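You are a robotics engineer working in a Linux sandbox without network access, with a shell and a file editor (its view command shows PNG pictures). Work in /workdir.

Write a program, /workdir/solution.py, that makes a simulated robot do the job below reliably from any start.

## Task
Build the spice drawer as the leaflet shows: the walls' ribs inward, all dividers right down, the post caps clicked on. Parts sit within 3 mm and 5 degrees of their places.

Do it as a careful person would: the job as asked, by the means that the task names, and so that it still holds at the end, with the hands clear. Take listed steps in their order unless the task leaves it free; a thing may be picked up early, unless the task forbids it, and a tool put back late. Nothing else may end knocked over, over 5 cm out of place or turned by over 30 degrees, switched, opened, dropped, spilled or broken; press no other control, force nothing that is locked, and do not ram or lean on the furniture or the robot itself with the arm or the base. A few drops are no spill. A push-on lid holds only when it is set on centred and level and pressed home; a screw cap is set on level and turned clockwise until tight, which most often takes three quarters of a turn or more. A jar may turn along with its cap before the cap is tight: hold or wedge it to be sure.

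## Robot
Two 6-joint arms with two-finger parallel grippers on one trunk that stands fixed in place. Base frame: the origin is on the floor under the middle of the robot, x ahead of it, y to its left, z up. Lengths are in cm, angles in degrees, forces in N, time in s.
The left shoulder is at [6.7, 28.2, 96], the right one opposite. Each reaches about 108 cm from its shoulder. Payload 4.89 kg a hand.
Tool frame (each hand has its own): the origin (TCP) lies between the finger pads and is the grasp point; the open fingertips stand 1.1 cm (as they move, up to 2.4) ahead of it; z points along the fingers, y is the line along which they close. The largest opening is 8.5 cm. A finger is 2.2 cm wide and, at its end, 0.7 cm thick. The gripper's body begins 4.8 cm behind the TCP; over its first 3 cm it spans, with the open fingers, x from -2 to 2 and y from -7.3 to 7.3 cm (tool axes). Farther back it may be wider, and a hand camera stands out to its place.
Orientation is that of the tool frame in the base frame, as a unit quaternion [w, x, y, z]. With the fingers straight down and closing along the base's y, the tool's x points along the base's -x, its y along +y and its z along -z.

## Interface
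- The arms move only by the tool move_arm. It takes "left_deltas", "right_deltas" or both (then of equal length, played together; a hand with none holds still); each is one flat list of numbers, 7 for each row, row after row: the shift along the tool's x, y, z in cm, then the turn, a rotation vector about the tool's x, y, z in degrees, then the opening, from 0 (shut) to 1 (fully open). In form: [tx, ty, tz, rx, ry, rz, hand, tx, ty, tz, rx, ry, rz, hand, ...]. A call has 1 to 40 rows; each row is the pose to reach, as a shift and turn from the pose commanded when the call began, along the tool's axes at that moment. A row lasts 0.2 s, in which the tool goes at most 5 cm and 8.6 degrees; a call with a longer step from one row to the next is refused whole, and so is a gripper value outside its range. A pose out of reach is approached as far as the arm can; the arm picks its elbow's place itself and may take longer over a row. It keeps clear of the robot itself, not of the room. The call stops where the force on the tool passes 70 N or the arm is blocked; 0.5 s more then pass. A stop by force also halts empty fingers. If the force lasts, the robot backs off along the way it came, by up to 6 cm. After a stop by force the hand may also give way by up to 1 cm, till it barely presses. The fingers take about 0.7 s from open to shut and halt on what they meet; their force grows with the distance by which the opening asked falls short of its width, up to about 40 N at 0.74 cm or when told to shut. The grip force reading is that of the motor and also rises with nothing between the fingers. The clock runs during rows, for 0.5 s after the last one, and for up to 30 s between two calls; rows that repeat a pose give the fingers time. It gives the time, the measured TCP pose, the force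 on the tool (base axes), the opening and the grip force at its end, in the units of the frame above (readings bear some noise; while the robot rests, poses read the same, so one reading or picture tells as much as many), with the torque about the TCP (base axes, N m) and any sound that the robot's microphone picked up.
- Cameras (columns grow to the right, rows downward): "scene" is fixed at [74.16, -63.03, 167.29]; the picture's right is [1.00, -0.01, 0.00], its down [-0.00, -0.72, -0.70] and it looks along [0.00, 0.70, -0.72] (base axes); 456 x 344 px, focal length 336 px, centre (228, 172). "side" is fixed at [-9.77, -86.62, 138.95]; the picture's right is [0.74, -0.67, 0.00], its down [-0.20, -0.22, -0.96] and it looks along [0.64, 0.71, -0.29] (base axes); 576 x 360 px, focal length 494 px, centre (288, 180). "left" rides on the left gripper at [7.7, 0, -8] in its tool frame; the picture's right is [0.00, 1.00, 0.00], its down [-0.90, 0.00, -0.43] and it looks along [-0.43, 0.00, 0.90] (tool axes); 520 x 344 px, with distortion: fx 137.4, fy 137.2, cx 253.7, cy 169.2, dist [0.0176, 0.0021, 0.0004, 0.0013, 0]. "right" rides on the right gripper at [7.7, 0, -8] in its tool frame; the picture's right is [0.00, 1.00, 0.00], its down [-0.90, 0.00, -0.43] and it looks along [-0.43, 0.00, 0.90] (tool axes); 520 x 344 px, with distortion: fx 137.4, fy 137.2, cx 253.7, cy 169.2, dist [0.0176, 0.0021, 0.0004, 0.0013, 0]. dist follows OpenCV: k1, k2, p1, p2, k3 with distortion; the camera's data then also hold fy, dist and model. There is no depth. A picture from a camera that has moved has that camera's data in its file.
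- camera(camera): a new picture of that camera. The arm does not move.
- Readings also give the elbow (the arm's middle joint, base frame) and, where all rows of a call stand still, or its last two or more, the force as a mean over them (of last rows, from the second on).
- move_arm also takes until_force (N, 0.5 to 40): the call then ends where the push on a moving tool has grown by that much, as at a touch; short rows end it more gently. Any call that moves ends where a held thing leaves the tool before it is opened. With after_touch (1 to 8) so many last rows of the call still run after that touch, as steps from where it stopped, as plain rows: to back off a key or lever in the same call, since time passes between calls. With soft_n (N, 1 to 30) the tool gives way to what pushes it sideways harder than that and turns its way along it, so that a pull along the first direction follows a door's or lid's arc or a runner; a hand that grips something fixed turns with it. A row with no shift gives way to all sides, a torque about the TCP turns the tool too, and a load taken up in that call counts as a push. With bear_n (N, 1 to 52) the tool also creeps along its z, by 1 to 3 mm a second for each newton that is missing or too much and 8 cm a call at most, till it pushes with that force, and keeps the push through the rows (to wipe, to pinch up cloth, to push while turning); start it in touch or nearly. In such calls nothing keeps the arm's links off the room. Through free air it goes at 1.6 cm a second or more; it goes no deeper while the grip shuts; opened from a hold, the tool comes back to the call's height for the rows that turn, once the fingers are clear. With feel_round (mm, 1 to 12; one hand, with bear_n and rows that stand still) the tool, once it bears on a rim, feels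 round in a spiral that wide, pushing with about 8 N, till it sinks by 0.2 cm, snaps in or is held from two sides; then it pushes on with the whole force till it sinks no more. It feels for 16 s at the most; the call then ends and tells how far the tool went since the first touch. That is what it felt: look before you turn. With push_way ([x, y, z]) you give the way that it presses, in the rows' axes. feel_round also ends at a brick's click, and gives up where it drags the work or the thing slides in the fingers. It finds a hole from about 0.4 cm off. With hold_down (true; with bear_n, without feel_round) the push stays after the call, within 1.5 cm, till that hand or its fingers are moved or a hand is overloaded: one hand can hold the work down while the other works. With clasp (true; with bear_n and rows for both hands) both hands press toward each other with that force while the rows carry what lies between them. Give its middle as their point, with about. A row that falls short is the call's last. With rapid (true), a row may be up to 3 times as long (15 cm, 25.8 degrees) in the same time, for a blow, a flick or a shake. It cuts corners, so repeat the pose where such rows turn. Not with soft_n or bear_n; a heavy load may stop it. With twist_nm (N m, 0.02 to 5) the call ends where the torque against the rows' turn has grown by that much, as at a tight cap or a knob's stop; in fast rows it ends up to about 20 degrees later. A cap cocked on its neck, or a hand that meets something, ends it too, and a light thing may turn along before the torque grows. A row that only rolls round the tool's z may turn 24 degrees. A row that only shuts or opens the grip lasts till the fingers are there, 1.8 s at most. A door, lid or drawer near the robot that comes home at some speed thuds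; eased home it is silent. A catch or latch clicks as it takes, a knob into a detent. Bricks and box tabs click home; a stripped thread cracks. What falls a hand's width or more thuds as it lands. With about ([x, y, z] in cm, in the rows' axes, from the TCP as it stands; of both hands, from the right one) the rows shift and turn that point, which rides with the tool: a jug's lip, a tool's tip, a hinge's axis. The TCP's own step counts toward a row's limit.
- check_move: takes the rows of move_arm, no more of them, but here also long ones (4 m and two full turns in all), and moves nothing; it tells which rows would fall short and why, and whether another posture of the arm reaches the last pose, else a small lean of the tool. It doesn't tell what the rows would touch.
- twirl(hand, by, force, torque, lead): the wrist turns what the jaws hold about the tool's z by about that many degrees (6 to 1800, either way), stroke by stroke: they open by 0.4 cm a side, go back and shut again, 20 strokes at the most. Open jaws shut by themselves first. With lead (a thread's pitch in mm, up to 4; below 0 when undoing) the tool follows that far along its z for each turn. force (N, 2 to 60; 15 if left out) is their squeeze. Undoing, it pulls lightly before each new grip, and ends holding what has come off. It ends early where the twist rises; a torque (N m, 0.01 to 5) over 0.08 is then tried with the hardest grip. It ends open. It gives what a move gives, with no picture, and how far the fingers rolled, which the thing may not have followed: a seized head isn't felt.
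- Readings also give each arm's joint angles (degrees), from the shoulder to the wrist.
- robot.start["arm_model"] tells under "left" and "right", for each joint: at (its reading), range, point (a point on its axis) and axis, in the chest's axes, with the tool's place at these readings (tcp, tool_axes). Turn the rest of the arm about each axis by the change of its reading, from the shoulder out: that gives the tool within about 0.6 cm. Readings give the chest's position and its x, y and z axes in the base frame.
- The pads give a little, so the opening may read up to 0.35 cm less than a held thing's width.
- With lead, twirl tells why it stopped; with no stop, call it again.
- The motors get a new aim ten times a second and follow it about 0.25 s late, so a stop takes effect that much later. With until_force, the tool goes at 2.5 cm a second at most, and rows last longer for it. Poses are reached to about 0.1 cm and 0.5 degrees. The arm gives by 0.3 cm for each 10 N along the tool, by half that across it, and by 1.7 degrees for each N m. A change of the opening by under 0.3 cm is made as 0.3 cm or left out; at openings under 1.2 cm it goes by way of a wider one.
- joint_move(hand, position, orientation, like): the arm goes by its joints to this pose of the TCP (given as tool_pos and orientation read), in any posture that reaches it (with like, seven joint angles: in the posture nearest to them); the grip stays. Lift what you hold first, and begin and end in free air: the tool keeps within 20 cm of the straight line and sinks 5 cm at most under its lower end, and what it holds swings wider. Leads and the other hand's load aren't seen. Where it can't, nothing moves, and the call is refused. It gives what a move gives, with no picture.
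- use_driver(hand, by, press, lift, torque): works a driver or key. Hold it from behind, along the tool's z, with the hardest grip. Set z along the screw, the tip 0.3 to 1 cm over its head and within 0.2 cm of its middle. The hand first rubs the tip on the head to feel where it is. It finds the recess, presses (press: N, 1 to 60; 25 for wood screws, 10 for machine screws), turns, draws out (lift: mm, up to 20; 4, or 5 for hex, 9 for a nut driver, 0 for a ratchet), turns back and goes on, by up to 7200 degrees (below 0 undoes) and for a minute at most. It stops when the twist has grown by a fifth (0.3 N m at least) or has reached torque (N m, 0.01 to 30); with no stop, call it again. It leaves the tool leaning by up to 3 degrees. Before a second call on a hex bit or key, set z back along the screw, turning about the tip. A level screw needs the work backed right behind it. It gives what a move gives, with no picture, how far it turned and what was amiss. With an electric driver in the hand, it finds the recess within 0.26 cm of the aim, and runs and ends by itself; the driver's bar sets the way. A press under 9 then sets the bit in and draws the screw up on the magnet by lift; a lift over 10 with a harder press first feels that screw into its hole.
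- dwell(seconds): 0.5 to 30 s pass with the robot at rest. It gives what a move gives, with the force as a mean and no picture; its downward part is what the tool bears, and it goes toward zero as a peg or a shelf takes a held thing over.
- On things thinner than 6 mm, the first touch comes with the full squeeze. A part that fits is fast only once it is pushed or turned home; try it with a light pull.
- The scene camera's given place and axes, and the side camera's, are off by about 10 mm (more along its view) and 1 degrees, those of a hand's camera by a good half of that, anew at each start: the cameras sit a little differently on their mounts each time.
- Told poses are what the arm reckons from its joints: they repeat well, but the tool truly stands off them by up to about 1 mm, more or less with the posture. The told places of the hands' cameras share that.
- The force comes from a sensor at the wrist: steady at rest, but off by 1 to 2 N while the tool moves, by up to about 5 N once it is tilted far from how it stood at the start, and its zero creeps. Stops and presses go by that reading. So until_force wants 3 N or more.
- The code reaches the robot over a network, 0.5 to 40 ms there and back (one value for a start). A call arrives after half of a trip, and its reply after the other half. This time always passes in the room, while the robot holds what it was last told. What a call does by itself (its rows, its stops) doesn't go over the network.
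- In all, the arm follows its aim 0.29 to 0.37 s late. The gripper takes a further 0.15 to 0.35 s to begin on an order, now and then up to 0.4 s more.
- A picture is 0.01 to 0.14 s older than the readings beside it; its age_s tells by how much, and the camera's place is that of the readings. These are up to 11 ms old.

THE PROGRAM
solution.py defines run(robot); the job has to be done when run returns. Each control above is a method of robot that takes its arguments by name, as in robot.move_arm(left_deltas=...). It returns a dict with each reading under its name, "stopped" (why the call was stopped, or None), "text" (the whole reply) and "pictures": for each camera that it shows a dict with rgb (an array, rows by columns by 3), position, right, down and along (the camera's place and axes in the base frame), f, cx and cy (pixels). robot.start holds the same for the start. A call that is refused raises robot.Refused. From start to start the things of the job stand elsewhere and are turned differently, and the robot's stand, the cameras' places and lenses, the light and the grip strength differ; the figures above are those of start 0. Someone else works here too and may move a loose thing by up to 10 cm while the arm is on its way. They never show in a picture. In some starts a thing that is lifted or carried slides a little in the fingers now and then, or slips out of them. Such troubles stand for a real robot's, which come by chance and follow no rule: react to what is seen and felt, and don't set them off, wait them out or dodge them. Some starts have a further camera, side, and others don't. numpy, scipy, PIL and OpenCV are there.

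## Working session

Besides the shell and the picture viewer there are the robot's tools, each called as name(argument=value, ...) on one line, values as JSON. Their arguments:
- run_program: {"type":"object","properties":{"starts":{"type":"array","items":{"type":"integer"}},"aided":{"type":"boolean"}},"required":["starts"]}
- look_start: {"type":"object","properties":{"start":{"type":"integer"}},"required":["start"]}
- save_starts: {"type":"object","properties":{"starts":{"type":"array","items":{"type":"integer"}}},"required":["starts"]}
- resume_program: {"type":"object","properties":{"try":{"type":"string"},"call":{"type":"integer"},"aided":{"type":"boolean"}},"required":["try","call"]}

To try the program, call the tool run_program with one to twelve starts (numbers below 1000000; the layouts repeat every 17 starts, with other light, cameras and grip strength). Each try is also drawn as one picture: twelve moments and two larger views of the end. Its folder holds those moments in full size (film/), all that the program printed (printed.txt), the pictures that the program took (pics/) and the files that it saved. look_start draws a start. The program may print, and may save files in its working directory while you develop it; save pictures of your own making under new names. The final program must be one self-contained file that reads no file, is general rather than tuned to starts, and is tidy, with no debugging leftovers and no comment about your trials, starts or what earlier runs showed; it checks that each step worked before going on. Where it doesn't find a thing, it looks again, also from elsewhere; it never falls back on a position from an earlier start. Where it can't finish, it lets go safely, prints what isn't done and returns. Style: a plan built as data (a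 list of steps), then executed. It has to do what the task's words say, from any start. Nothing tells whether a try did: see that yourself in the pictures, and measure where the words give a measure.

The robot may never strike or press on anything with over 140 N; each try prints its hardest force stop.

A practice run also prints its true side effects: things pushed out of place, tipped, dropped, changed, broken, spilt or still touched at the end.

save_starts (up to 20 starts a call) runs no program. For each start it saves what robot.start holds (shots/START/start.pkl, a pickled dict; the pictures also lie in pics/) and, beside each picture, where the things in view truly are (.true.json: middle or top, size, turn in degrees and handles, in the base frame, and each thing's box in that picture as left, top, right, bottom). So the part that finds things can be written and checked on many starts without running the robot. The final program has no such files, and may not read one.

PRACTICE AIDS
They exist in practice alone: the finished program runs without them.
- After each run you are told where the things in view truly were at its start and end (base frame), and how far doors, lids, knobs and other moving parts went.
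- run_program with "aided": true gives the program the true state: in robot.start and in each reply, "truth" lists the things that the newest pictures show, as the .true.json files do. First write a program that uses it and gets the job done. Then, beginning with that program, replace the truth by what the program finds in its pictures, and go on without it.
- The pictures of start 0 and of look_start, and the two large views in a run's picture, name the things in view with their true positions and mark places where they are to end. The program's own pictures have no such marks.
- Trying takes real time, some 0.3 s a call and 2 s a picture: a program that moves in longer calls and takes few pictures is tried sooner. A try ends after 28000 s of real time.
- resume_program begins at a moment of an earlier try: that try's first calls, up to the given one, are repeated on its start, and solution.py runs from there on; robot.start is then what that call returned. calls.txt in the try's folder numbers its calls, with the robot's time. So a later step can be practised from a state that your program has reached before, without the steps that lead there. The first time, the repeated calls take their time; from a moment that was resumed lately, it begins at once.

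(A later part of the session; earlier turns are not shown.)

```bash
cd /workdir; cat src/00_head.py src/10_geometry.py src/20_kit.py src/30_arm.py
```

```text
"""Builds the spice drawer with two arms and their hand cameras.

Every solid is a set of boxes; the same boxes serve to keep clear of things, to tell what
hides what, and to give the edges that are fitted to the pictures. Lengths are in cm, angles
in degrees, forces in N. The plan is a list of steps at the end of the file.
"""
import copy
import re

import cv2
import numpy as np
from scipy import sparse
from scipy.optimize import linear_sum_assignment
from scipy.sparse.csgraph import shortest_path
from scipy.spatial.transform import Rotation
from scipy.special import expit


class Trouble(Exception):
    """A step did not work out."""


class Lost(Trouble):
    """A part is not where it was thought to be."""


class NoWay(Trouble):
    """An arm cannot get to a pose."""
# ---------------------------------------------------------------------------------- geometry
# Poses are 4 x 4 matrices, single or stacked. A box is the matrix that maps the cube from
# -1 to 1 onto it.

NOTHING = np.zeros((0, 4, 4))


def grid(*values):
    """All combinations of the values, as one array for each argument."""
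    return np.array(np.meshgrid(*values), float).reshape(len(values), -1)


def vector(x=0.0, y=0.0, z=0.0):
    return np.stack(np.broadcast_arrays(x, y, z), -1).astype(float)


def length(vectors):
    return np.linalg.norm(vectors, axis=-1)


def unit(vectors):
    return vectors / np.maximum(length(vectors), 1e-12)[..., None]


def dot(a, b):
    return (a * b).sum(-1)


def frame(x_axis, y_axis, z_axis, origin):
    top = np.stack(np.broadcast_arrays(x_axis, y_axis, z_axis, origin), -1)
    return np.concatenate([top, np.broadcast_to([0.0, 0, 0, 1], (*top.shape[:-2], 1, 4))], -2)


def from_twist(twist):
    """The pose for a shift and a rotation vector."""
    twist = np.asarray(twist, float)
    axes = Rotation.from_rotvec(twist[..., 3:].reshape(-1, 3), degrees=True).as_matrix()
    axes = axes.reshape(*twist.shape[:-1], 3, 3)
    return frame(axes[..., 0], axes[..., 1], axes[..., 2], twist[..., :3])


def to_twist(poses):
    turns = Rotation.from_matrix(poses[..., :3, :3].reshape(-1, 3, 3)).as_rotvec(degrees=True)
    return np.concatenate([spot(poses), turns.reshape(spot(poses).shape)], -1)


def shift(x=0.0, y=0.0, z=0.0):
    return frame(*np.eye(3), vector(x, y, z))


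def turn(x=0.0, y=0.0, z=0.0):
    turns = vector(x, y, z)
    return from_twist(np.concatenate([0 * turns, turns], -1))


def spot(poses):
    return poses[..., :3, 3]


def between(a, b):
    """Pose b in the axes of pose a."""
    return np.linalg.inv(a) @ b


def carry(pose, points):
    return points @ pose[:3, :3].T + spot(pose)


def chain(*stacks):
    """All products that take one pose from each stack."""
    out = np.eye(4)[None]
    for stack in stacks:
        out = (out[:, None] @ np.reshape(stack, (-1, 4, 4))).reshape(-1, 4, 4)
    return out


def box(x, y, z):
    """A box from three spans, each a pair of limits or a half width."""
    low, high = np.array([(-s, s) if np.isscalar(s) else s for s in (x, y, z)], float).T
    return frame(*np.diag(abs(high - low) / 2), (low + high) / 2)


def swollen(boxes, by):
    out = np.array(boxes)
    out[..., :3, :3] *= 1 + by / np.linalg.norm(out[..., :3, :3], axis=-2, keepdims=True)
    return out


def lowest(boxes):
    """The height of the lowest corner of each set of boxes."""
    return (boxes[..., 2, 3] - abs(boxes[..., 2, :3]).sum(-1)).min(-1)


def inside(points, boxes):
    out = np.zeros(len(points), bool)
    for one in boxes:
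        out |= (abs(carry(np.linalg.inv(one), points)) < 1).all(1)
    return out


def near_edges(points, boxes, distance):
    """Which points lie within about that distance of an edge of a box."""
    to_cube = np.linalg.inv(boxes)
    halves = np.linalg.norm(boxes[:, :3, :3], axis=1)[..., None]
    outside = (abs(to_cube[:, :3, :3] @ points.T + spot(to_cube)[..., None]) - 1) * halves
    return ((outside < distance).all(1) & ((outside > -distance).sum(1) > 1)).any(0)


def screened(eye, points, boxes):
    """Which points a box hides from the eye."""
    to_cube = np.linalg.inv(swollen(boxes, -0.04)).astype(np.float32)
    start = (to_cube[:, :3, :3] @ eye + spot(to_cube)).astype(np.float32)[..., None]
    rate = 1 / (to_cube[:, :3, :3] @ (points - eye).T.astype(np.float32) + 1e-9)
    enter, leave = (-start * rate - abs(rate)).max(1), (-start * rate + abs(rate)).min(1)
    return ((enter < leave) & (enter < 1) & (enter > 0)).any(0)


def separation(a, b):
    """For pairs of boxes, the widest gap along any separating axis; negative in overlap."""
    u, v = a[:, :3, :3].swapaxes(1, 2), b[:, :3, :3].swapaxes(1, 2)
    sides = np.concatenate([u, v], 1)
    crossed = np.cross(u[:, :, None], v[:, None]).reshape(-1, 9, 3) + 1e-9
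    axes = unit(np.concatenate([sides, crossed], 1))
    spans = abs(axes @ sides.swapaxes(1, 2)).sum(-1)
    return (abs(dot(axes, (spot(b) - spot(a))[:, None])) - spans).max(-1)


def clearance(moving, fixed, enough=2.5):
    """For each set of moving boxes, its distance from the fixed ones, up to enough."""
    out = np.full(len(moving), float(enough))
    for first in range(0, len(moving), 300):
        some, near = moving[first:first + 300], True
        for k in range(3):
            extents = abs(some[..., k, :3]).sum(-1)[..., None] + abs(fixed[:, k, :3]).sum(-1)
            near = near & (abs(some[..., k, 3, None] - fixed[:, k, 3]) < extents + enough)
        sets, movers, others = np.nonzero(near)
        np.minimum.at(out, first + sets, separation(some[sets, movers], fixed[others]))
    return out
# --------------------------------------------------------------------------------------- kit
# A part's z points up as it is built in, and the fingers close along its y. Its origin is the
# middle of the face that it rests on; the base's origin is the middle of its top.

def creases(solids, cuts):
    """Points on the edges of the solids less the cuts, each with the edge's direction."""
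    found = []
    for one in [*solids, *cuts]:
        for k in range(3):
            along, u, v = np.roll(one[:3, :3].T, -k, 0)
            count = round(4 * length(along) ** 0.5)
            line = spot(one) + np.outer((2 * np.arange(count) + 1) / count - 1, along)
            corners = [(i, j) for i in (-1, 1) for j in (-1, 1)]
            points = np.concatenate([line + i * u + j * v for i, j in corners])
            around = [points + 0.02 * (i * unit(u) + j * unit(v)) for i, j in corners]
            filled = sum(inside(p, solids) & ~inside(p, cuts) for p in around)
            found += [[*p, *unit(along)] for p in points[filled % 2 == 1]]
    return np.array(found)


def rim(radius, height, count):
    hoop = turn(z=np.arange(count) * 360 / count) @ shift(x=radius, z=height)
    return np.hstack([spot(hoop), hoop[:, :3, 1]])


def placed(edges, pose):
    return carry(pose, edges[:, :3]), edges[:, 3:] @ pose[:3, :3].T


class Kind:
    """The shape of a part. Spins leave it as it is; flips leave it nearly so."""

    def __init__(self, name, solids, cuts=(), spins=2, edges=None, wooden=False):
        self.name, self.wooden = name, wooden
        self.solids = np.array(solids)
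        self.length, self.width, self.height = 2 * np.diag(self.solids[0])[:3]
        self.top = (self.solids[:, 2, 3] + self.solids[:, 2, 2]).max()
        self.edges = creases(self.solids, cuts) if edges is None else edges
        self.plate = self.width < 1
        self.outline = creases(self.solids[:1], ()) if self.plate else self.edges
        self.spins = turn(z=np.arange(spins) * 360 / spins)
        self.flips = chain(turn(z=[0, 180] if spins == 1 else 0),
                           [np.eye(4), shift(z=self.height) @ turn(y=180)])

    def joined(self, other, pose):
        """This shape with another one set on it."""
        edges = np.vstack([self.edges, np.hstack(placed(other.edges, pose))])
        return Kind(self.name, [*self.solids, *(pose @ other.solids)], edges=edges)


def wall(name, span, slots):
    ribs = [box((x + s * 0.35, x + s * 0.75), (0.4, 1.1), (0, 5)) for x in slots for s in (-1, 1)]
    return Kind(name, [box(span / 2, 0.4, (0, 7)), *ribs], spins=1)


def divider(name, span, slots, heights):
    cuts = [box((x - 0.35, x + 0.35), 0.3, heights) for x in slots]
    return Kind(name, [box(span / 2, 0.3, (0, 5))], cuts, wooden=True)


CORNERS = [(12, 15), (12, -15), (-12, 15), (-12, -15)]
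ROWS = (0, 5.8, -5.8)
COLUMNS = (2.92, -2.92, 8.76, -8.76)
QUARTERS = turn(z=np.arange(4) * 90)

BASE = Kind("base", [box(13.8, 16.8, (-1.6, 0))],
            [shift(x, y) @ box(0.675, 0.675, (-1.6, 0)) for x, y in CORNERS])
BASE.edges = BASE.edges[BASE.edges[:, 2] > -0.01]
POST = Kind("post",
            [box(1.4, 1.4, (0, 7)), box(0.625, 0.625, (-1.2, 0)), box(0.37, 0.37, (7, 7.9))],
            QUARTERS @ box((0.6, 1.4), 0.45, (0, 7)), spins=4)
CAP = Kind("cap", turn(z=np.arange(4) * 45) @ box(1.25, 0.52, (0, 1.2)), spins=24,
           edges=np.vstack([rim(1.36, 0.06, 24), rim(1.33, 1.15, 24)]))
CAP.length, CAP.width, CAP.top = 2.8, 2.8, 1.3
LONG_WALL = wall("long wall", 28.6, COLUMNS)
SHORT_WALL = wall("short wall", 22.6, ROWS)
LONG_DIVIDER = divider("long divider", 29.0, COLUMNS, (2.5, 5))
CROSS_DIVIDER = divider("cross divider", 23.0, ROWS, (0, 2.5))
WALLS = (LONG_WALL, SHORT_WALL)
DIVIDERS = (LONG_DIVIDER, CROSS_DIVIDER)

# The places of the parts on the base; a wall's ribs are on its +y side.
HOMES = {
    POST: [shift(x, y) for x, y in CORNERS],
    LONG_WALL: [shift(x=-12) @ turn(z=-90), shift(x=12) @ turn(z=90)],
    SHORT_WALL: [shift(y=15) @ turn(z=180), shift(y=-15)],
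    CAP: [shift(x, y, 7) for x, y in CORNERS],
    LONG_DIVIDER: [shift(x=x) @ turn(z=90) for x in ROWS],
    CROSS_DIVIDER: [shift(y=y) for y in COLUMNS],
}

# The work place, measured from the base as it is laid out.
WORKTOP = 91.0
FURNITURE = np.array([
    box((-20.3, 43), (-200, 46.5), (-90, -1.6)),         # counter
    box((43, 60), 200, (-90, 150)),                      # wall
    box((10, 43), (-200, 50), (49.5, 130)),              # wall cabinet
    box((5.5, 10), (-200, 50), (52.5, 130)),             # its handles
    box((-20, 43), (-200, -50), (-1.6, 4)),              # the neighbouring kit
    box((21, 43), (-200, -45), (-1.6, 25)),              # its leaflet
    shift(22.6, 0, -1.6) @ turn(y=31.3) @ box((-0.1, 6), 22, (0, 31.5)),    # the leaflet
])
STANDS = np.array([
    box((-15.2, -11.5), (22.5, 33), (-1.6, 0)),          # post holders
    box((-15.2, -11.5), (-33, -22.5), (-1.6, 0)),
    box((0.4, 13.6), (19.5, 38), (-1.6, 0.9)),           # racks
    box((-2.2, 16.4), (-41.5, -19.5), (-1.6, 0.9)),
])


class Thing:
    """Something whose pose is found from pictures: a part, or a camera on its mount."""

    def __init__(self, kind, pose):
        self.kind, self.pose = kind, pose

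    @property
    def boxes(self):
        return self.pose @ self.kind.solids

    @property
    def middle(self):
        return spot(self.pose @ shift(z=self.kind.height / 2))
# --------------------------------------------------------------------------------------- arms
# A posture is (azimuth, shoulder, elbow, pitch, lean, roll) in radians.

UPPER_ARM, FOREARM, WRIST_SIDE, WRIST_OUT, HAND = 42.5, 39.2, 13.3, 10.0, 24.2
WIDEST = 8.5
STIFFNESS = 20
UP = vector(z=1)
DOWN = turn(y=180)
CAMERA = shift(7.7, 0, -8) @ turn(y=-25.43) @ turn(z=90)


def fingertip(gap):
    """How far the fingertips stand ahead of the TCP."""
    return np.sqrt(5.75 ** 2 - (gap / 2 - 0.55) ** 2) - 3.3


def hand_boxes(gap):
    """The hand in tool axes; the first four boxes are the fingers."""
    tip, half = fingertip(gap), gap / 2
    halves = np.array([box(1.1, (half, half + 0.85), (tip - 1, tip)),
                       box(1.1, (half, half + 1.3), (tip - 3.8, tip - 1)),
                       box(1.6, (half, half + 3), (tip - 5.8, tip - 3.7)),
                       box(2, (0, 4.4 + 0.68 * half), (-6.5, min(tip - 5.8, -3.8)))])
    return np.array([*(side @ one for one in halves for side in turn(z=[0, 180])),
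                     box(2, 6.4 + 0.21 * half, (-10, -6.3)),
                     box(4, 4, (-31, -7.8)),
                     box((3, 10.5), 2.4, (-12.8, -7.2)),
                     box((-5.7, -3), 2.6, (-12.8, -7.8))])


def effort(poses):
    """The rows at full speed from the first pose to each later one."""
    steps = to_twist(between(poses[:-1], poses[1:]))
    rows = np.maximum(length(steps[:, :3]) / 4.5, length(steps[:, 3:]) / 7.8)
    return np.r_[0, np.cumsum(rows + 1e-9)]


def eased(poses, pace):
    """Shares of the way along the poses, one a row, that start and end gently."""
    rows = effort(poses) / pace
    count = np.arange(1, np.ceil(rows[-1] + 2) + 1)
    speed = np.minimum(np.minimum(count, count[::-1]) / 3, 1)
    return np.interp(np.cumsum(speed) / speed.sum() * rows[-1], rows,
                     np.linspace(0, 1, len(poses)))


class Arm:
    def __init__(self, robot, name):
        self.robot, self.name = robot, name
        self.side = 1 if name == "left" else -1
        self.shoulder = vector(6, 42 * self.side, 96)
        self.reply, self.bias = robot.start, np.eye(4)
        self.aim = self.pose
        self.opening = min(self.gap, WIDEST)
        self.mount = Thing(None, np.eye(4))
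        self.held = self.hold = self.view = None
        self.clicks = 0

    @property
    def pose(self):
        w, x, y, z = self.reply[f"{self.name}_orientation"]
        axes = Rotation.from_quat([x, y, z, w]).as_matrix()
        return self.bias @ frame(*axes.T, np.array(self.reply[f"{self.name}_tool_pos"], float))

    @property
    def gap(self):
        return float(self.reply[f"{self.name}_finger_gap"])

    @property
    def pitch(self):
        """By how much a load on one end of the held part turns it off its aim."""
        return to_twist(between(self.aim @ self.hold, self.pose @ self.hold))[4]

    def posture(self, poses):
        """The postures for tool poses, and whether each is within reach and range."""
        x, y, z = (poses[..., :3, k] for k in range(3))
        wrist = spot(poses) - HAND * z - self.shoulder
        radius = np.maximum(length(wrist[..., :2]), WRIST_SIDE)
        azimuth = (np.arctan2(wrist[..., 1], wrist[..., 0])
                   + self.side * np.arcsin(WRIST_SIDE / radius))
        ahead = vector(np.cos(azimuth), np.sin(azimuth))
        pitch = np.arctan2(dot(z, ahead), -z[..., 2])
        out = ahead * np.cos(pitch)[..., None] + UP * np.sin(pitch)[..., None]
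        u, v = dot(wrist - WRIST_OUT * out, ahead), (wrist - WRIST_OUT * out)[..., 2]
        bend = (u * u + v * v - UPPER_ARM ** 2 - FOREARM ** 2) / (2 * UPPER_ARM * FOREARM)
        elbow = np.arccos(np.clip(bend, -1, 1))
        lift = np.arctan2(u, v) - np.arctan2(FOREARM * np.sin(elbow),
                                             UPPER_ARM + FOREARM * np.cos(elbow))
        lean = np.arcsin(np.clip(dot(z, np.cross(UP, ahead)), -1, 1))
        roll = np.arctan2(-dot(y, out), -dot(x, out))
        angles = np.stack([azimuth, lift, elbow, pitch, lean, roll], -1)
        low, high = np.radians([(-80, -60, 14, -75, -68, -171), (80, 100, 150, 100, 68, 171)])
        return angles, ((angles > low) & (angles < high)).all(-1) & (wrist[..., 0] > 22)

    def strain(self, poses):
        """How far the wrist is bent for tool poses; infinite where the arm cannot get."""
        angles, reached = self.posture(poses)
        return np.where(reached, dot(angles[..., 3:] ** 2, (1, 1.5, 0.2)), np.inf)

    def skeleton(self, angles):
        """For postures, the tool's poses and the boxes of the arm's links."""
        azimuth, lift, elbow, pitch, lean, roll = np.degrees(np.moveaxis(angles, -1, 0))
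        inward = -self.side
        upper = shift(*self.shoulder) @ turn(z=azimuth) @ turn(y=lift)
        fore = upper @ shift(z=UPPER_ARM) @ turn(y=elbow)
        wrist = fore @ shift(0, inward * WRIST_SIDE, FOREARM) @ turn(y=-lift - elbow - pitch)
        tool = wrist @ shift(x=WRIST_OUT) @ turn(x=lean) @ DOWN @ turn(z=-roll) @ shift(z=HAND)
        links = [upper @ box(6.5, (inward * 6, inward * 21), (-6, UPPER_ARM + 6.5)),
                 fore @ box(5.5, 7, (-6, FOREARM + 4.5)),
                 wrist @ box(4.8, (-inward * WRIST_SIDE, 0), 4.8),
                 wrist @ box((-6, WRIST_OUT), 4.8, 4.8)]
        return tool, np.stack(links, -3)

    def sweep(self, poses, gap):
        """The boxes of the arm and hand at each of the tool poses."""
        links = self.skeleton(self.posture(poses)[0])[1]
        return np.concatenate([links, poses[:, None] @ hand_boxes(gap)], 1)

    def boxes(self):
        return self.sweep(self.pose[None], self.gap)[0]

    def play(self, poses, **options):
        """Runs through the tool poses, one a row. Returns False if the call was stopped."""
        for first in range(0, len(poses), 40):
            batch = poses[first:first + 40]
            rows = np.c_[to_twist(between(self.aim, batch)), [self.opening / WIDEST] * len(batch)]
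            try:
                self.reply = self.robot.move_arm(
                    **{f"{self.name}_deltas": rows.ravel().tolist()}, **options)
            except self.robot.Refused as refusal:
                raise Trouble(f"a move was refused: {refusal}") from refusal
            self.aim = self.pose if self.reply["stopped"] else batch[-1]
            self.clicks += len(re.findall(r"heard:.*(snap|click)", self.reply["text"]))
            if self.held:
                self.held.pose = self.pose @ self.hold
                if self.gap < 0.3 or "left the tool" in str(self.reply["stopped"]):
                    name, self.held = self.held.kind.name, None
                    raise Lost(f"a {name} slipped out of the {self.name} hand")
            if self.reply["stopped"]:
                return False
        return True

    def glide(self, poses):
        """Plays a way through free air, and checks that the tool came to its end."""
        done = self.play(np.array([*poses, poses[-1]]))
        miss = to_twist(between(self.aim, self.pose))
        close = length(miss[:3]) < 0.3 and length(miss[3:]) < 1
        self.aim = self.aim @ from_twist(0.4 * miss) if close else self.pose
        if not done or length(miss[:3]) > 1 or length(miss[3:]) > 2.5:
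            raise Trouble(f"the {self.name} arm was held up")

    def line(self, goal, pace):
        """The rows of a straight way to the goal."""
        shares = eased(np.array([self.aim, goal]), pace)
        return self.aim @ from_twist(shares[:, None] * to_twist(between(self.aim, goal)))

    def feel(self, goal, force, pace=0.1):
        """Goes straight toward the goal till the push grows by force. Returns the way left."""
        start, way = self.aim, to_twist(between(self.aim, goal))
        if not self.play(self.line(goal, pace), until_force=force):
            gone = spot(between(start, self.pose))
            self.aim = start @ from_twist(way * dot(gone, way[:3]) / dot(way[:3], way[:3]))
        return length(spot(goal) - spot(self.pose))

    def grip(self, opening):
        if opening != self.opening:
            self.opening = opening
            self.play(np.array([self.aim] * 3))

    def press(self, force):
        """From a touch, bears down with about this force and eases off again. Returns the
        tool's pose under the load."""
        rows = shift(z=np.linspace(0, -force / STIFFNESS, 2 + round(force / 6))) @ self.aim
        self.play(np.array([*rows[1:], rows[-1]]))
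        loaded = self.pose
        self.play(self.line(shift(z=loaded[2, 3] - rows[0][2, 3]) @ rows[0], 0.15))
        return loaded
```

```bash
cd /workdir; cat src/40_vision.py src/50_cell.py
```

```text
# ------------------------------------------------------------------------------------ vision

def squares(v):
    """The six distinct products of a vector's components."""
    return v[..., [0, 1, 2, 0, 0, 1]] * v[..., [0, 1, 2, 1, 2, 2]]


class View:
    """An undistorted picture of a hand camera, with the arms that stood in it."""

    def __init__(self, picture, arm, arms):
        u, _, v = np.linalg.svd(np.array([picture[k] for k in ("right", "down", "along")]))
        self.told = arm.bias @ frame(*(u @ v), np.array(picture["position"], float))
        self.mount, self.arms = arm.mount, arms
        self.lens = np.array([[picture["f"], 0, picture["cx"]],
                              [0, picture["fy"], picture["cy"]], [0, 0, 1]])
        rgb = np.asarray(picture["rgb"], np.float32)
        maps = cv2.initUndistortRectifyMap(self.lens, np.array(picture["dist"], float), None,
                                           self.lens, rgb.shape[1::-1], cv2.CV_32FC1)
        self.image = cv2.remap(rgb, *maps, cv2.INTER_CUBIC,
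                               borderMode=cv2.BORDER_REPLICATE)
        self.filled = cv2.erode(cv2.remap(np.ones_like(maps[0]), *maps, cv2.INTER_NEAREST),
                                np.ones((7, 7)), borderValue=0)
        steps = length(self.image[2:] - self.image[:-2]) / 2
        self.faint = 1.5 + 1.5 * np.percentile(steps, 30)

    @property
    def pose(self):
        return self.told @ self.mount.pose

    def project(self, points):
        scaled = carry(np.linalg.inv(self.pose), points) @ self.lens.T
        return np.where(scaled[..., 2:] > 1, scaled[..., :2] / np.maximum(scaled[..., 2:], 1), -9)

    def rays(self, pixels):
        to_room = self.pose[:3, :3] @ np.linalg.inv(self.lens)
        return unit(vector(pixels[..., 0], pixels[..., 1], 1) @ to_room.T)

    def segments(self):
        """The long straight edges in the picture, each as the rays to its two ends."""
        grey = np.sqrt(255 * self.image.clip(0, 255).mean(-1)).astype(np.uint8)
        ends = cv2.createLineSegmentDetector().detect(grey)[0]
        ends = np.reshape([] if ends is None else ends, (-1, 2, 2))
        return self.rays(ends[length(ends[:, 0] - ends[:, 1]) > 20])

    @staticmethod
    def sample(image, pixels, how=cv2.INTER_LINEAR):
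        return cv2.remap(image, pixels.astype(np.float32), None, how)

    def shows(self, points, directions, solids):
        """Which of these edge points are in sight."""
        if not len(points):
            return np.zeros(0, bool)
        eye = spot(self.pose)
        seen = ((self.sample(self.filled, self.project(points)[None])[0] > 0.5)
                & (abs(dot(unit(points - eye), directions)) < 0.96))
        seen[seen] = ~screened(eye, points[seen], np.concatenate([self.arms, solids]))
        return seen

    def slant(self, points, directions):
        """Where edge points lie in the picture, which way the edge and its normal run there,
        and by how many pixels the edge moves for each cm."""
        pixels = self.project(points)
        rates = (self.project(points[:, None] + 0.01 * np.eye(3)) - pixels[:, None]) / 0.01
        along = unit((directions[:, :, None] * rates).sum(1))
        across = along[:, ::-1] * (-1, 1)
        return pixels, along, across, dot(rates, across[:, None])

    def match(self, points, directions, reach):
        """Seeks the picture's edge beside each edge point. Gives the offset in pixels, how sure
        the match is, and the rates of slant."""
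        pixels, along, across, rates = self.slant(points, directions)
        steps = np.arange(-reach - 1, reach + 1.1, 0.5)
        line = pixels[:, None] + steps[:, None] * across[:, None]
        strips = [self.sample(self.image, line + k * along[:, None], cv2.INTER_CUBIC)
                  for k in (-1, 0, 1)]
        profile = sum(strips) / 3
        slope = length(profile[:, 2:] - profile[:, :-2])
        skew = length(strips[2] - strips[0])[:, 2:-2] / 2
        left, middle, right = slope[:, :-2], slope[:, 1:-1], slope[:, 2:]
        sure = np.maximum(middle - 2 * skew - self.faint / 2, 0)
        sure = sure / (sure + self.faint * reach ** 2 / 2.25) * (middle >= left) * (middle > right)
        best = np.arange(len(points)), (sure * np.exp(-(steps[2:-2] / reach) ** 2)).argmax(1)
        bulge = np.minimum(left - 2 * middle + right, -1e-6)[best]
        offset = steps[2:-2][best[1]] + np.clip((left - right)[best] / bulge, -1, 1) / 4
        return offset, sure[best], rates

    def edge_tensors(self, blur):
        """For each pixel, a quadratic form that tells how well a direction in space runs along
        the picture's edge there."""
        smooth = cv2.GaussianBlur(self.image, (0, 0), 0.7)
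        dy, dx = np.gradient(smooth, axis=(0, 1))
        slope = np.sqrt(dot(dx, dx) + dot(dy, dy))
        angle = np.arctan2(2 * dot(dx, dy), dot(dx, dx) - dot(dy, dy)) / 2
        pixels = np.dstack(np.indices(slope.shape)[::-1])
        across = np.dstack([np.cos(angle), np.sin(angle)])
        crest = ((slope >= self.sample(slope, pixels + across))
                 & (slope >= self.sample(slope, pixels - across))
                 & (slope > self.faint) & (self.filled > 0))
        rays = self.rays(pixels[crest])
        normals = unit(np.cross(rays, self.rays(pixels[crest] + across[crest, ::-1] * (-1, 1))))
        weight = (1 - self.faint / slope[crest]) * ~screened(
            spot(self.pose), spot(self.pose) + 22 * rays, swollen(self.arms, 0.3))
        tensors = np.zeros((*slope.shape, 6), np.float32)
        tensors[crest] = weight[:, None] * (squares(np.cross(normals, rays)) - squares(normals))
        return cv2.GaussianBlur(tensors, (0, 0), blur) * 2.5 * blur


def leverage(pose, points, rates):
    """The pixels by which edges move for each cm and degree of a twist of the pose."""
    rates = rates @ pose[:3, :3]
    return np.hstack([rates, np.radians(np.cross(carry(np.linalg.inv(pose), points), rates))])


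def sightings(pose, edges, view, solids, reach):
    points, directions = placed(edges, pose)
    seen = view.shows(points, directions, solids)
    if not seen.any():
        return points[seen], np.zeros(0), np.zeros(0), points[seen]
    return points[seen], *view.match(points[seen], directions[seen], reach)


def refine(doubts, views, others, reaches=(3, 2, 1.5)):
    """Fits the poses of parts and camera mounts to the pictures' edges. Doubts gives, for each
    of them, how far it may be off along and about its own axes. Others may hide them."""
    things = list(doubts)
    parts = [thing for thing in things if thing.kind]
    first = np.array([thing.pose for thing in things])
    stiffness = np.concatenate([doubts[thing] for thing in things]) ** -2.0
    for reach in reaches:
        solids = np.concatenate([others, *(part.boxes for part in parts)])
        found = []
        for view in views:
            for part in parts:
                points, offset, sure, rates = sightings(part.pose, part.kind.edges, view, solids, reach)
                levers = np.zeros((len(points), len(things), 6))
                levers[:, things.index(part)] = leverage(part.pose, points, rates)
                if view.mount in doubts:
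                    levers[:, things.index(view.mount)] = -leverage(view.pose, points, rates)
                found.append((levers.reshape(-1, 6 * len(things)), offset, sure))
        levers, offset, sure = (np.concatenate(column) for column in zip(*found))
        moved = to_twist(between(first, np.array([thing.pose for thing in things]))).ravel()
        step = np.zeros(len(moved))
        for softness in (0.6, 0.4, 0.3, 0.25, 0.2):
            weight = 2 * sure / (1 + ((offset - levers @ step) / (softness * reach)) ** 2)
            step = np.linalg.solve(levers.T * weight @ levers + np.diag(stiffness),
                                   levers.T * weight @ offset - stiffness * moved)
        for thing, twist in zip(things, step.reshape(-1, 6)):
            thing.pose = thing.pose @ from_twist(twist)


def evidence(part, edges, views, others):
    """How many of the part's edge points the pictures confirm, and how many they show."""
    solids = np.concatenate([others, part.boxes])
    found = [sightings(part.pose, edges, view, solids, 1.5) for view in views]
    return (sum(sure @ np.exp(-(offset / 0.9) ** 2) for _, offset, sure, _ in found),
            sum(len(points) for points, *_ in found))


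def quality(part, views, others):
    """The confirmed share of a part's edges, or of a plate's outline where that is clearer."""
    counts = [evidence(part, edges, views, others)
              for edges in (part.kind.edges, part.kind.outline)[:1 + part.kind.plate]]
    return max(confirmed / (shown + 10) for confirmed, shown in counts)


def novelty(part, views, others):
    """The share of a part's outline that the pictures confirm and no other solid explains."""
    edges = part.kind.outline
    borrowed = near_edges(carry(part.pose, edges[:, :3]), others, 0.7)
    confirmed, shown = evidence(part, edges[~borrowed], views, others)
    shown += evidence(part, edges[borrowed], views, others)[1]
    return confirmed / (shown + (50 if part.kind.plate else 10))


def settle(part, doubt, views, others, tries, moves=np.eye(4)):
    """Fits a part from first guesses around each of the moves and keeps the best fit. Returns
    its quality."""
    scatter = np.random.default_rng(0).uniform(-1, 1, (tries, 6)) * doubt
    scatter *= np.linspace(0, 1.5, tries)[:, None] ** 0.5
    fits = [Thing(part.kind, pose) for pose in chain(part.pose, moves, from_twist(scatter))]
    for fit in fits:
        refine({fit: doubt}, views, others, (5, 3, 2, 1.5))
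    counts = np.array([evidence(fit, part.kind.edges, views, others) for fit in fits])
    part.pose = fits[np.argmax(counts @ (1, -0.25))].pose
    refine({part: doubt}, views, others, (1.5, 1.5))
    return quality(part, views, others)


def reconsider(part, doubt, views, others, tries, moves):
    """Fits a part where it is thought to be, unless it fits clearly better after one of the
    moves. Returns the quality of the fit."""
    rival = Thing(part.kind, part.pose)
    mark = settle(part, doubt, views, others, tries)
    better = settle(rival, doubt, views, others, 1, moves)
    if better > 1.15 * mark:
        part.pose, mark = rival.pose, better
    return mark


def right_colour(kind, poses, views):
    """For each pose, whether the colour seen there suits the kind: wood, or else grey, which is
    dark but for the posts."""
    crown = shift(x=np.linspace(-0.3, 0.3, 5) * kind.length, z=kind.height - 0.2)
    points = spot(poses[:, None] @ (shift(z=np.arange(2, 7)) if kind is POST else crown))
    shown, suited = 0, 0
    for view in views if len(poses) else ():
        red, _, blue = np.moveaxis(view.sample(view.image, view.project(points)), -1, 0)
        seen = view.shows(points.reshape(-1, 3), 0 * UP, view.arms).reshape(red.shape)
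        wood = red - blue > 0.12 * (red + blue + 20)
        suits = wood if kind.wooden else ~wood & ((red + blue < 300) | (kind is POST))
        shown, suited = shown + seen.sum(1), suited + (seen & suits).sum(1)
    return np.broadcast_to(suited > (0.15 if kind is POST else 0.4) * shown, len(poses))


def upturned(cap, views, others):
    """Whether the dark hole shows on the face of a cap that is taken for its top."""
    vote = 0
    for view in views:
        facing = unit(spot(view.pose) - cap.middle) @ cap.pose[:3, 2]
        hole, ring = (carry(cap.pose, rim(radius, 1.22 * (facing > 0), 12)[:, :3])
                      for radius in (0.15, 0.85))
        if abs(facing) > 0.45 and view.shows(hole, 0 * UP, others).all():
            inner, outer = view.sample(view.image, view.project(np.array([hole, ring]))).mean(-1)
            vote += facing * (0.72 - inner.mean() / max(np.median(outer), 1))
    return vote > 0


class EdgeField:
    """The edges of several pictures, cast back into the space over a patch of the worktop."""

    def __init__(self, views, low, high, pitch=0.25, blur=1.0):
        self.views, self.pitch = views, pitch
        self.tensors = [view.edge_tensors(blur) for view in views]
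        self.xs, self.ys = (np.arange(a, b, pitch) for a, b in zip(low, high))
        self.layers = {}

    def layer(self, level):
        if level not in self.layers:
            grid = vector(self.xs[:, None], self.ys, WORKTOP + level * self.pitch)
            self.layers[level] = sum(view.sample(tensors, view.project(grid))
                                     for view, tensors in zip(self.views, self.tensors))
        return self.layers[level]

    def response(self, kind, attitude):
        """How well the pictures bear out a part in this attitude at each spot of the patch."""
        part = Thing(kind, attitude)
        points, directions = placed(kind.outline, attitude)
        eyes = part.middle + spot(turn(z=np.arange(6) * 60) @ shift(12, 0, 22))
        shown = np.mean([~screened(eye, points, part.boxes) for eye in eyes], 0) ** 2
        cells = np.round((points - WORKTOP * UP) / self.pitch).astype(int)
        forms = (squares(directions) * (1, 1, 1, 2, 2, 2)).astype(np.float32)
        margin, size = abs(cells[:, :2]).max(), (len(self.xs), len(self.ys))
        total, fields = np.zeros(np.add(size, 2 * margin), np.float32), {}
        for (i, j, level), form, share in zip(cells, forms, shown):
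            if share > 0.2:
                key = (level, *form.round(2))
                if key not in fields:
                    fields[key] = self.layer(level) @ form
                total[margin - i:margin - i + size[0], margin - j:margin - j + size[1]] += (
                    np.float32(share) * fields[key])
        return total[margin:-margin, margin:-margin] / shown[shown > 0.2].sum()

    def candidates(self, kind, attitudes, count, spacing=1.0):
        """The likeliest poses of a part, best first."""
        best = np.full((len(self.xs), len(self.ys)), -9, np.float32)
        choice = np.zeros(best.shape, int)
        for k, attitude in enumerate(attitudes):
            response = self.response(kind, attitude)
            choice[response > best] = k
            best = np.maximum(best, response)
        window = np.ones((2 * round(spacing / self.pitch) + 1,) * 2)
        i, j = np.nonzero(best >= cv2.dilate(best, window))
        order = np.argsort(-best[i, j])[:count]
        i, j = i[order], j[order]
        return shift(self.xs[i], self.ys[j]) @ attitudes[choice[i, j]]

    def support(self, points, directions):
        """For rows of edge points, how well the pictures bear each row out."""
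        forms, total = squares(directions) * (1, 1, 1, 2, 2, 2), 0
        for view, tensors in zip(self.views, self.tensors):
            total += np.maximum(dot(view.sample(tensors, view.project(points)), forms), 0).mean(-1)
        return total

    def lines(self, count):
        """The straight edges in space that most views agree on, best first, each as a pose at
        its middle with x along it."""
        segments = [view.segments() for view in self.views]
        eyes = np.repeat([spot(view.pose) for view in self.views], list(map(len, segments)), 0)
        rays = np.concatenate(segments)
        normals = unit(np.cross(rays[:, 0], rays[:, 1]))
        depth = dot(normals, eyes - eyes[:, None])[..., None] / (
            np.einsum("jk,iek->ije", normals, rays) + 1e-9)
        ends = eyes[:, None, None] + depth[..., None] * rays[:, None]
        low, high = (self.xs[0], self.ys[0], WORKTOP - 1), (self.xs[-1], self.ys[-1], WORKTOP + 20)
        good = ((ends > low) & (ends < high) & (depth[..., None] > 5)).all((2, 3))
        i, j = np.nonzero(np.triu(good & good.T & (abs(normals @ normals.T) < 0.97)))
        ends = np.concatenate([ends[i, j], ends[j, i]], 1)
        along = unit(np.cross(normals[i], normals[j]))
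        places = dot(ends, along[:, None])
        spans = np.ptp(places, axis=1)
        overlap = abs(places[:, 0] - places[:, 1]) + abs(places[:, 2] - places[:, 3]) - spans
        keep = (overlap > 4) & (spans < 40)
        middles, along, spans = ends[keep].mean(1), along[keep], spans[keep]
        votes = []
        for view, own in zip(self.views, segments):
            toward = middles - spot(view.pose)
            planes = unit(np.cross(toward, along))
            agree = (abs(planes @ own[:, 0].T) < 0.008) & (abs(planes @ own[:, 1].T) < 0.008)
            near = unit(toward) @ unit(own.sum(1)).T > np.cos(np.arctan(0.6 * spans / length(toward)))[:, None]
            votes.append(sparse.csr_array(agree & near))
        votes, weights, found = sparse.hstack(votes, "csr"), length(rays[:, 0] - rays[:, 1]) ** 0.5, []
        for _ in range(min(count, len(spans))):
            k = np.argmax(votes @ weights)
            weights[votes[[k]].indices] = 0
            across = unit(np.cross(UP, along[k]))
            found.append(frame(along[k], across, np.cross(along[k], across), middles[k]))
        return np.reshape(found, (-1, 4, 4))

    def plates(self, kind, lines):
        """The likeliest poses of a plate that has one of the lines for a long edge."""
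        def best(poses):
            axes = poses[:, :3, :3].swapaxes(1, 2)
            points = kind.outline[:, :3] @ axes + spot(poses)[:, None]
            return poses[self.support(points, kind.outline[:, 3:] @ axes).argmax()]

        rolls = chain(turn(x=np.arange(0, 360, 3)), shift(y=[-kind.width / 2, kind.width / 2]))
        slides = shift(x=np.arange(-12, 12.1, 0.3))
        poses = np.reshape([best(best(line @ rolls) @ slides) for line in lines], (-1, 4, 4))
        return poses @ kind.flips[1 * (poses[:, 2, 2] < 0)]
# ------------------------------------------------------------------------------------ moving

class Cell:
    """The robot and what it knows to stand around it."""

    def __init__(self, robot):
        self.robot = robot
        self.arms = [Arm(robot, "left"), Arm(robot, "right")]
        self.parts, self.base, self.layout = [], None, None
        self.fixed = np.array([box((50, 150), 200, (0, WORKTOP + 10)),
                               box((75, 150), 200, (WORKTOP + 50, 250))])
        self.random = np.random.default_rng(0)

    def other(self, arm):
        return self.arms[self.arms[0] is arm]

    def solids(self, without=()):
        things = [thing for thing in (self.base, *self.parts) if thing and thing not in without]
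        return np.concatenate([self.fixed, *(thing.boxes for thing in things)])

    def sweep(self, arm, poses):
        """The boxes of the arm, its hand and its load at each of the tool poses."""
        if not arm.held:
            return arm.sweep(poses, arm.opening)
        load = poses[:, None] @ arm.hold @ arm.held.kind.solids
        return np.concatenate([arm.sweep(poses, arm.gap), load], 1)

    def room(self, arm, poses, alone=False):
        """The arm's distance from everything else at each pose; -1 where it cannot get."""
        others = [self.solids([arm.held])]
        if not alone:
            others.append(swollen(self.other(arm).boxes(), 1.5))
        free = clearance(self.sweep(arm, poses), np.concatenate(others))
        return np.where(arm.posture(poses)[1], free, -1)

    def park(self, arm):
        berth = shift(48, 50 * arm.side, WORKTOP + 26) @ turn(y=-15) @ DOWN
        if length(spot(arm.aim) - spot(berth)) > 1:
            self.follow_route(arm, berth)

    def make_way(self, arm, poses):
        """Parks the other arm if it is idle and stands where this one is going."""
        other = self.other(arm)
        if not other.held and clearance(self.sweep(arm, poses), other.boxes(), 5).min() < 4:
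            self.park(other)

    def waypoints(self, arm, ends, count):
        """Free poses above, behind and between the two ends of a way."""
        backs, ups = grid((0, -4, -10), (3, 6, 9, 13))
        near = [*chain(shift(backs, 0, ups), ends), *chain(ends, shift(z=[-4, -9]))]
        first, last = arm.posture(ends)[0]
        shares = self.random.uniform(-0.4, 1.4, (count, 1)).clip(0, 1)
        angles = first + shares * (last - first)
        angles[:, 3:5] *= self.random.uniform(0, 1.2, (count, 1)).clip(0, 1)
        back, up = (-4, 14) if arm.held and count < 100 else (-20, 24)
        offsets = self.random.uniform((back, -12, -3), (4, 12, up), (count, 3))
        poses = np.concatenate([near, shift(*offsets.T) @ arm.skeleton(angles)[0]])
        if arm.held:
            x, y, _ = spot(between(self.layout, poses @ arm.hold)).T
            poses = poses[(x > -15) & (abs(y) < 42)]
        return poses[self.room(arm, poses) > 0.5]

    def route(self, arm, goal, count):
        """The rows of a free way to the goal through a roadmap, or None."""
        ends = np.array([arm.aim, goal])
        nodes = np.concatenate([ends, self.waypoints(arm, ends, count)]) if count else ends
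        angles, slack = arm.posture(nodes)[0], self.room(arm, ends) - 0.15
        cost = 2 + np.maximum(length(spot(nodes)[:, None] - spot(nodes)) / 4.5,
                              length(angles[:, None, 3:] - angles[:, 3:]) * 7.3)

        def leg(i, j, shares):
            return arm.skeleton(angles[i] + shares[:, None] * (angles[j] - angles[i]))[0]

        def passable(i, j):
            poses = leg(i, j, np.linspace(0, 1, int(4 * cost[i, j])))
            away = length(spot(poses)[:, None] - spot(ends))
            return (self.room(arm, poses) > np.minimum((slack + 0.1 * away).min(1), 1.5)).all()

        checked = set()
        for _ in range(4 * count + 1):
            before = shortest_path(cost, indices=1, return_predecessors=True)[1]
            if before[0] < 0:
                return None
            legs = [(0, before[0])]
            while legs[-1][1] != 1:
                legs.append((legs[-1][1], before[legs[-1][1]]))
            for i, j in legs:
                if (i, j) not in checked and not passable(i, j):
                    cost[i, j] = cost[j, i] = np.inf
                    break
                checked.add((i, j))
            else:
                pace, fine = 0.75 if arm.held else 1, np.linspace(0, 1, 40)
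                return np.concatenate([leg(i, j, eased(leg(i, j, fine), pace)) for i, j in legs])
        return None

    def follow_route(self, arm, goal, counts=(0, 30, 100, 250, 400)):
        for count in counts if self.room(arm, goal[None])[0] > 0 else ():
            rows = self.route(arm, goal, count)
            if rows is not None:
                return arm.glide(rows)
        raise NoWay(f"the {arm.name} arm has no free way")

    def travel(self, arm, goal, **options):
        """Takes the tool through free air to the goal, with the other arm out of the way."""
        first, last = arm.posture(np.array([arm.aim, goal]))[0]
        poses = arm.skeleton(np.linspace(first, last, 8))[0]
        self.make_way(arm, chain(shift(z=[0, 6]), poses))
        try:
            self.follow_route(arm, goal, **options)
        except NoWay:
            if self.other(arm).held:
                raise
            self.park(self.other(arm))
            self.follow_route(arm, goal, **options)

    def back_out(self, arm, distance=5):
        """Draws the hand straight back or up, whichever leaves it more room."""
        steps = np.linspace(0.2, 1, 5) * distance
        ways = [arm.aim @ shift(z=-steps), shift(z=steps) @ arm.aim,
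                shift(-0.5 * steps, 0, steps) @ arm.aim, shift(x=-steps) @ arm.aim]
        rooms = np.array([self.room(arm, way) for way in ways])
        way = ways[np.argmax(rooms.mean(1) + 3 * rooms.min(1) - np.arange(4) * 0.3)]
        arm.feel(way[-1], 25)
```

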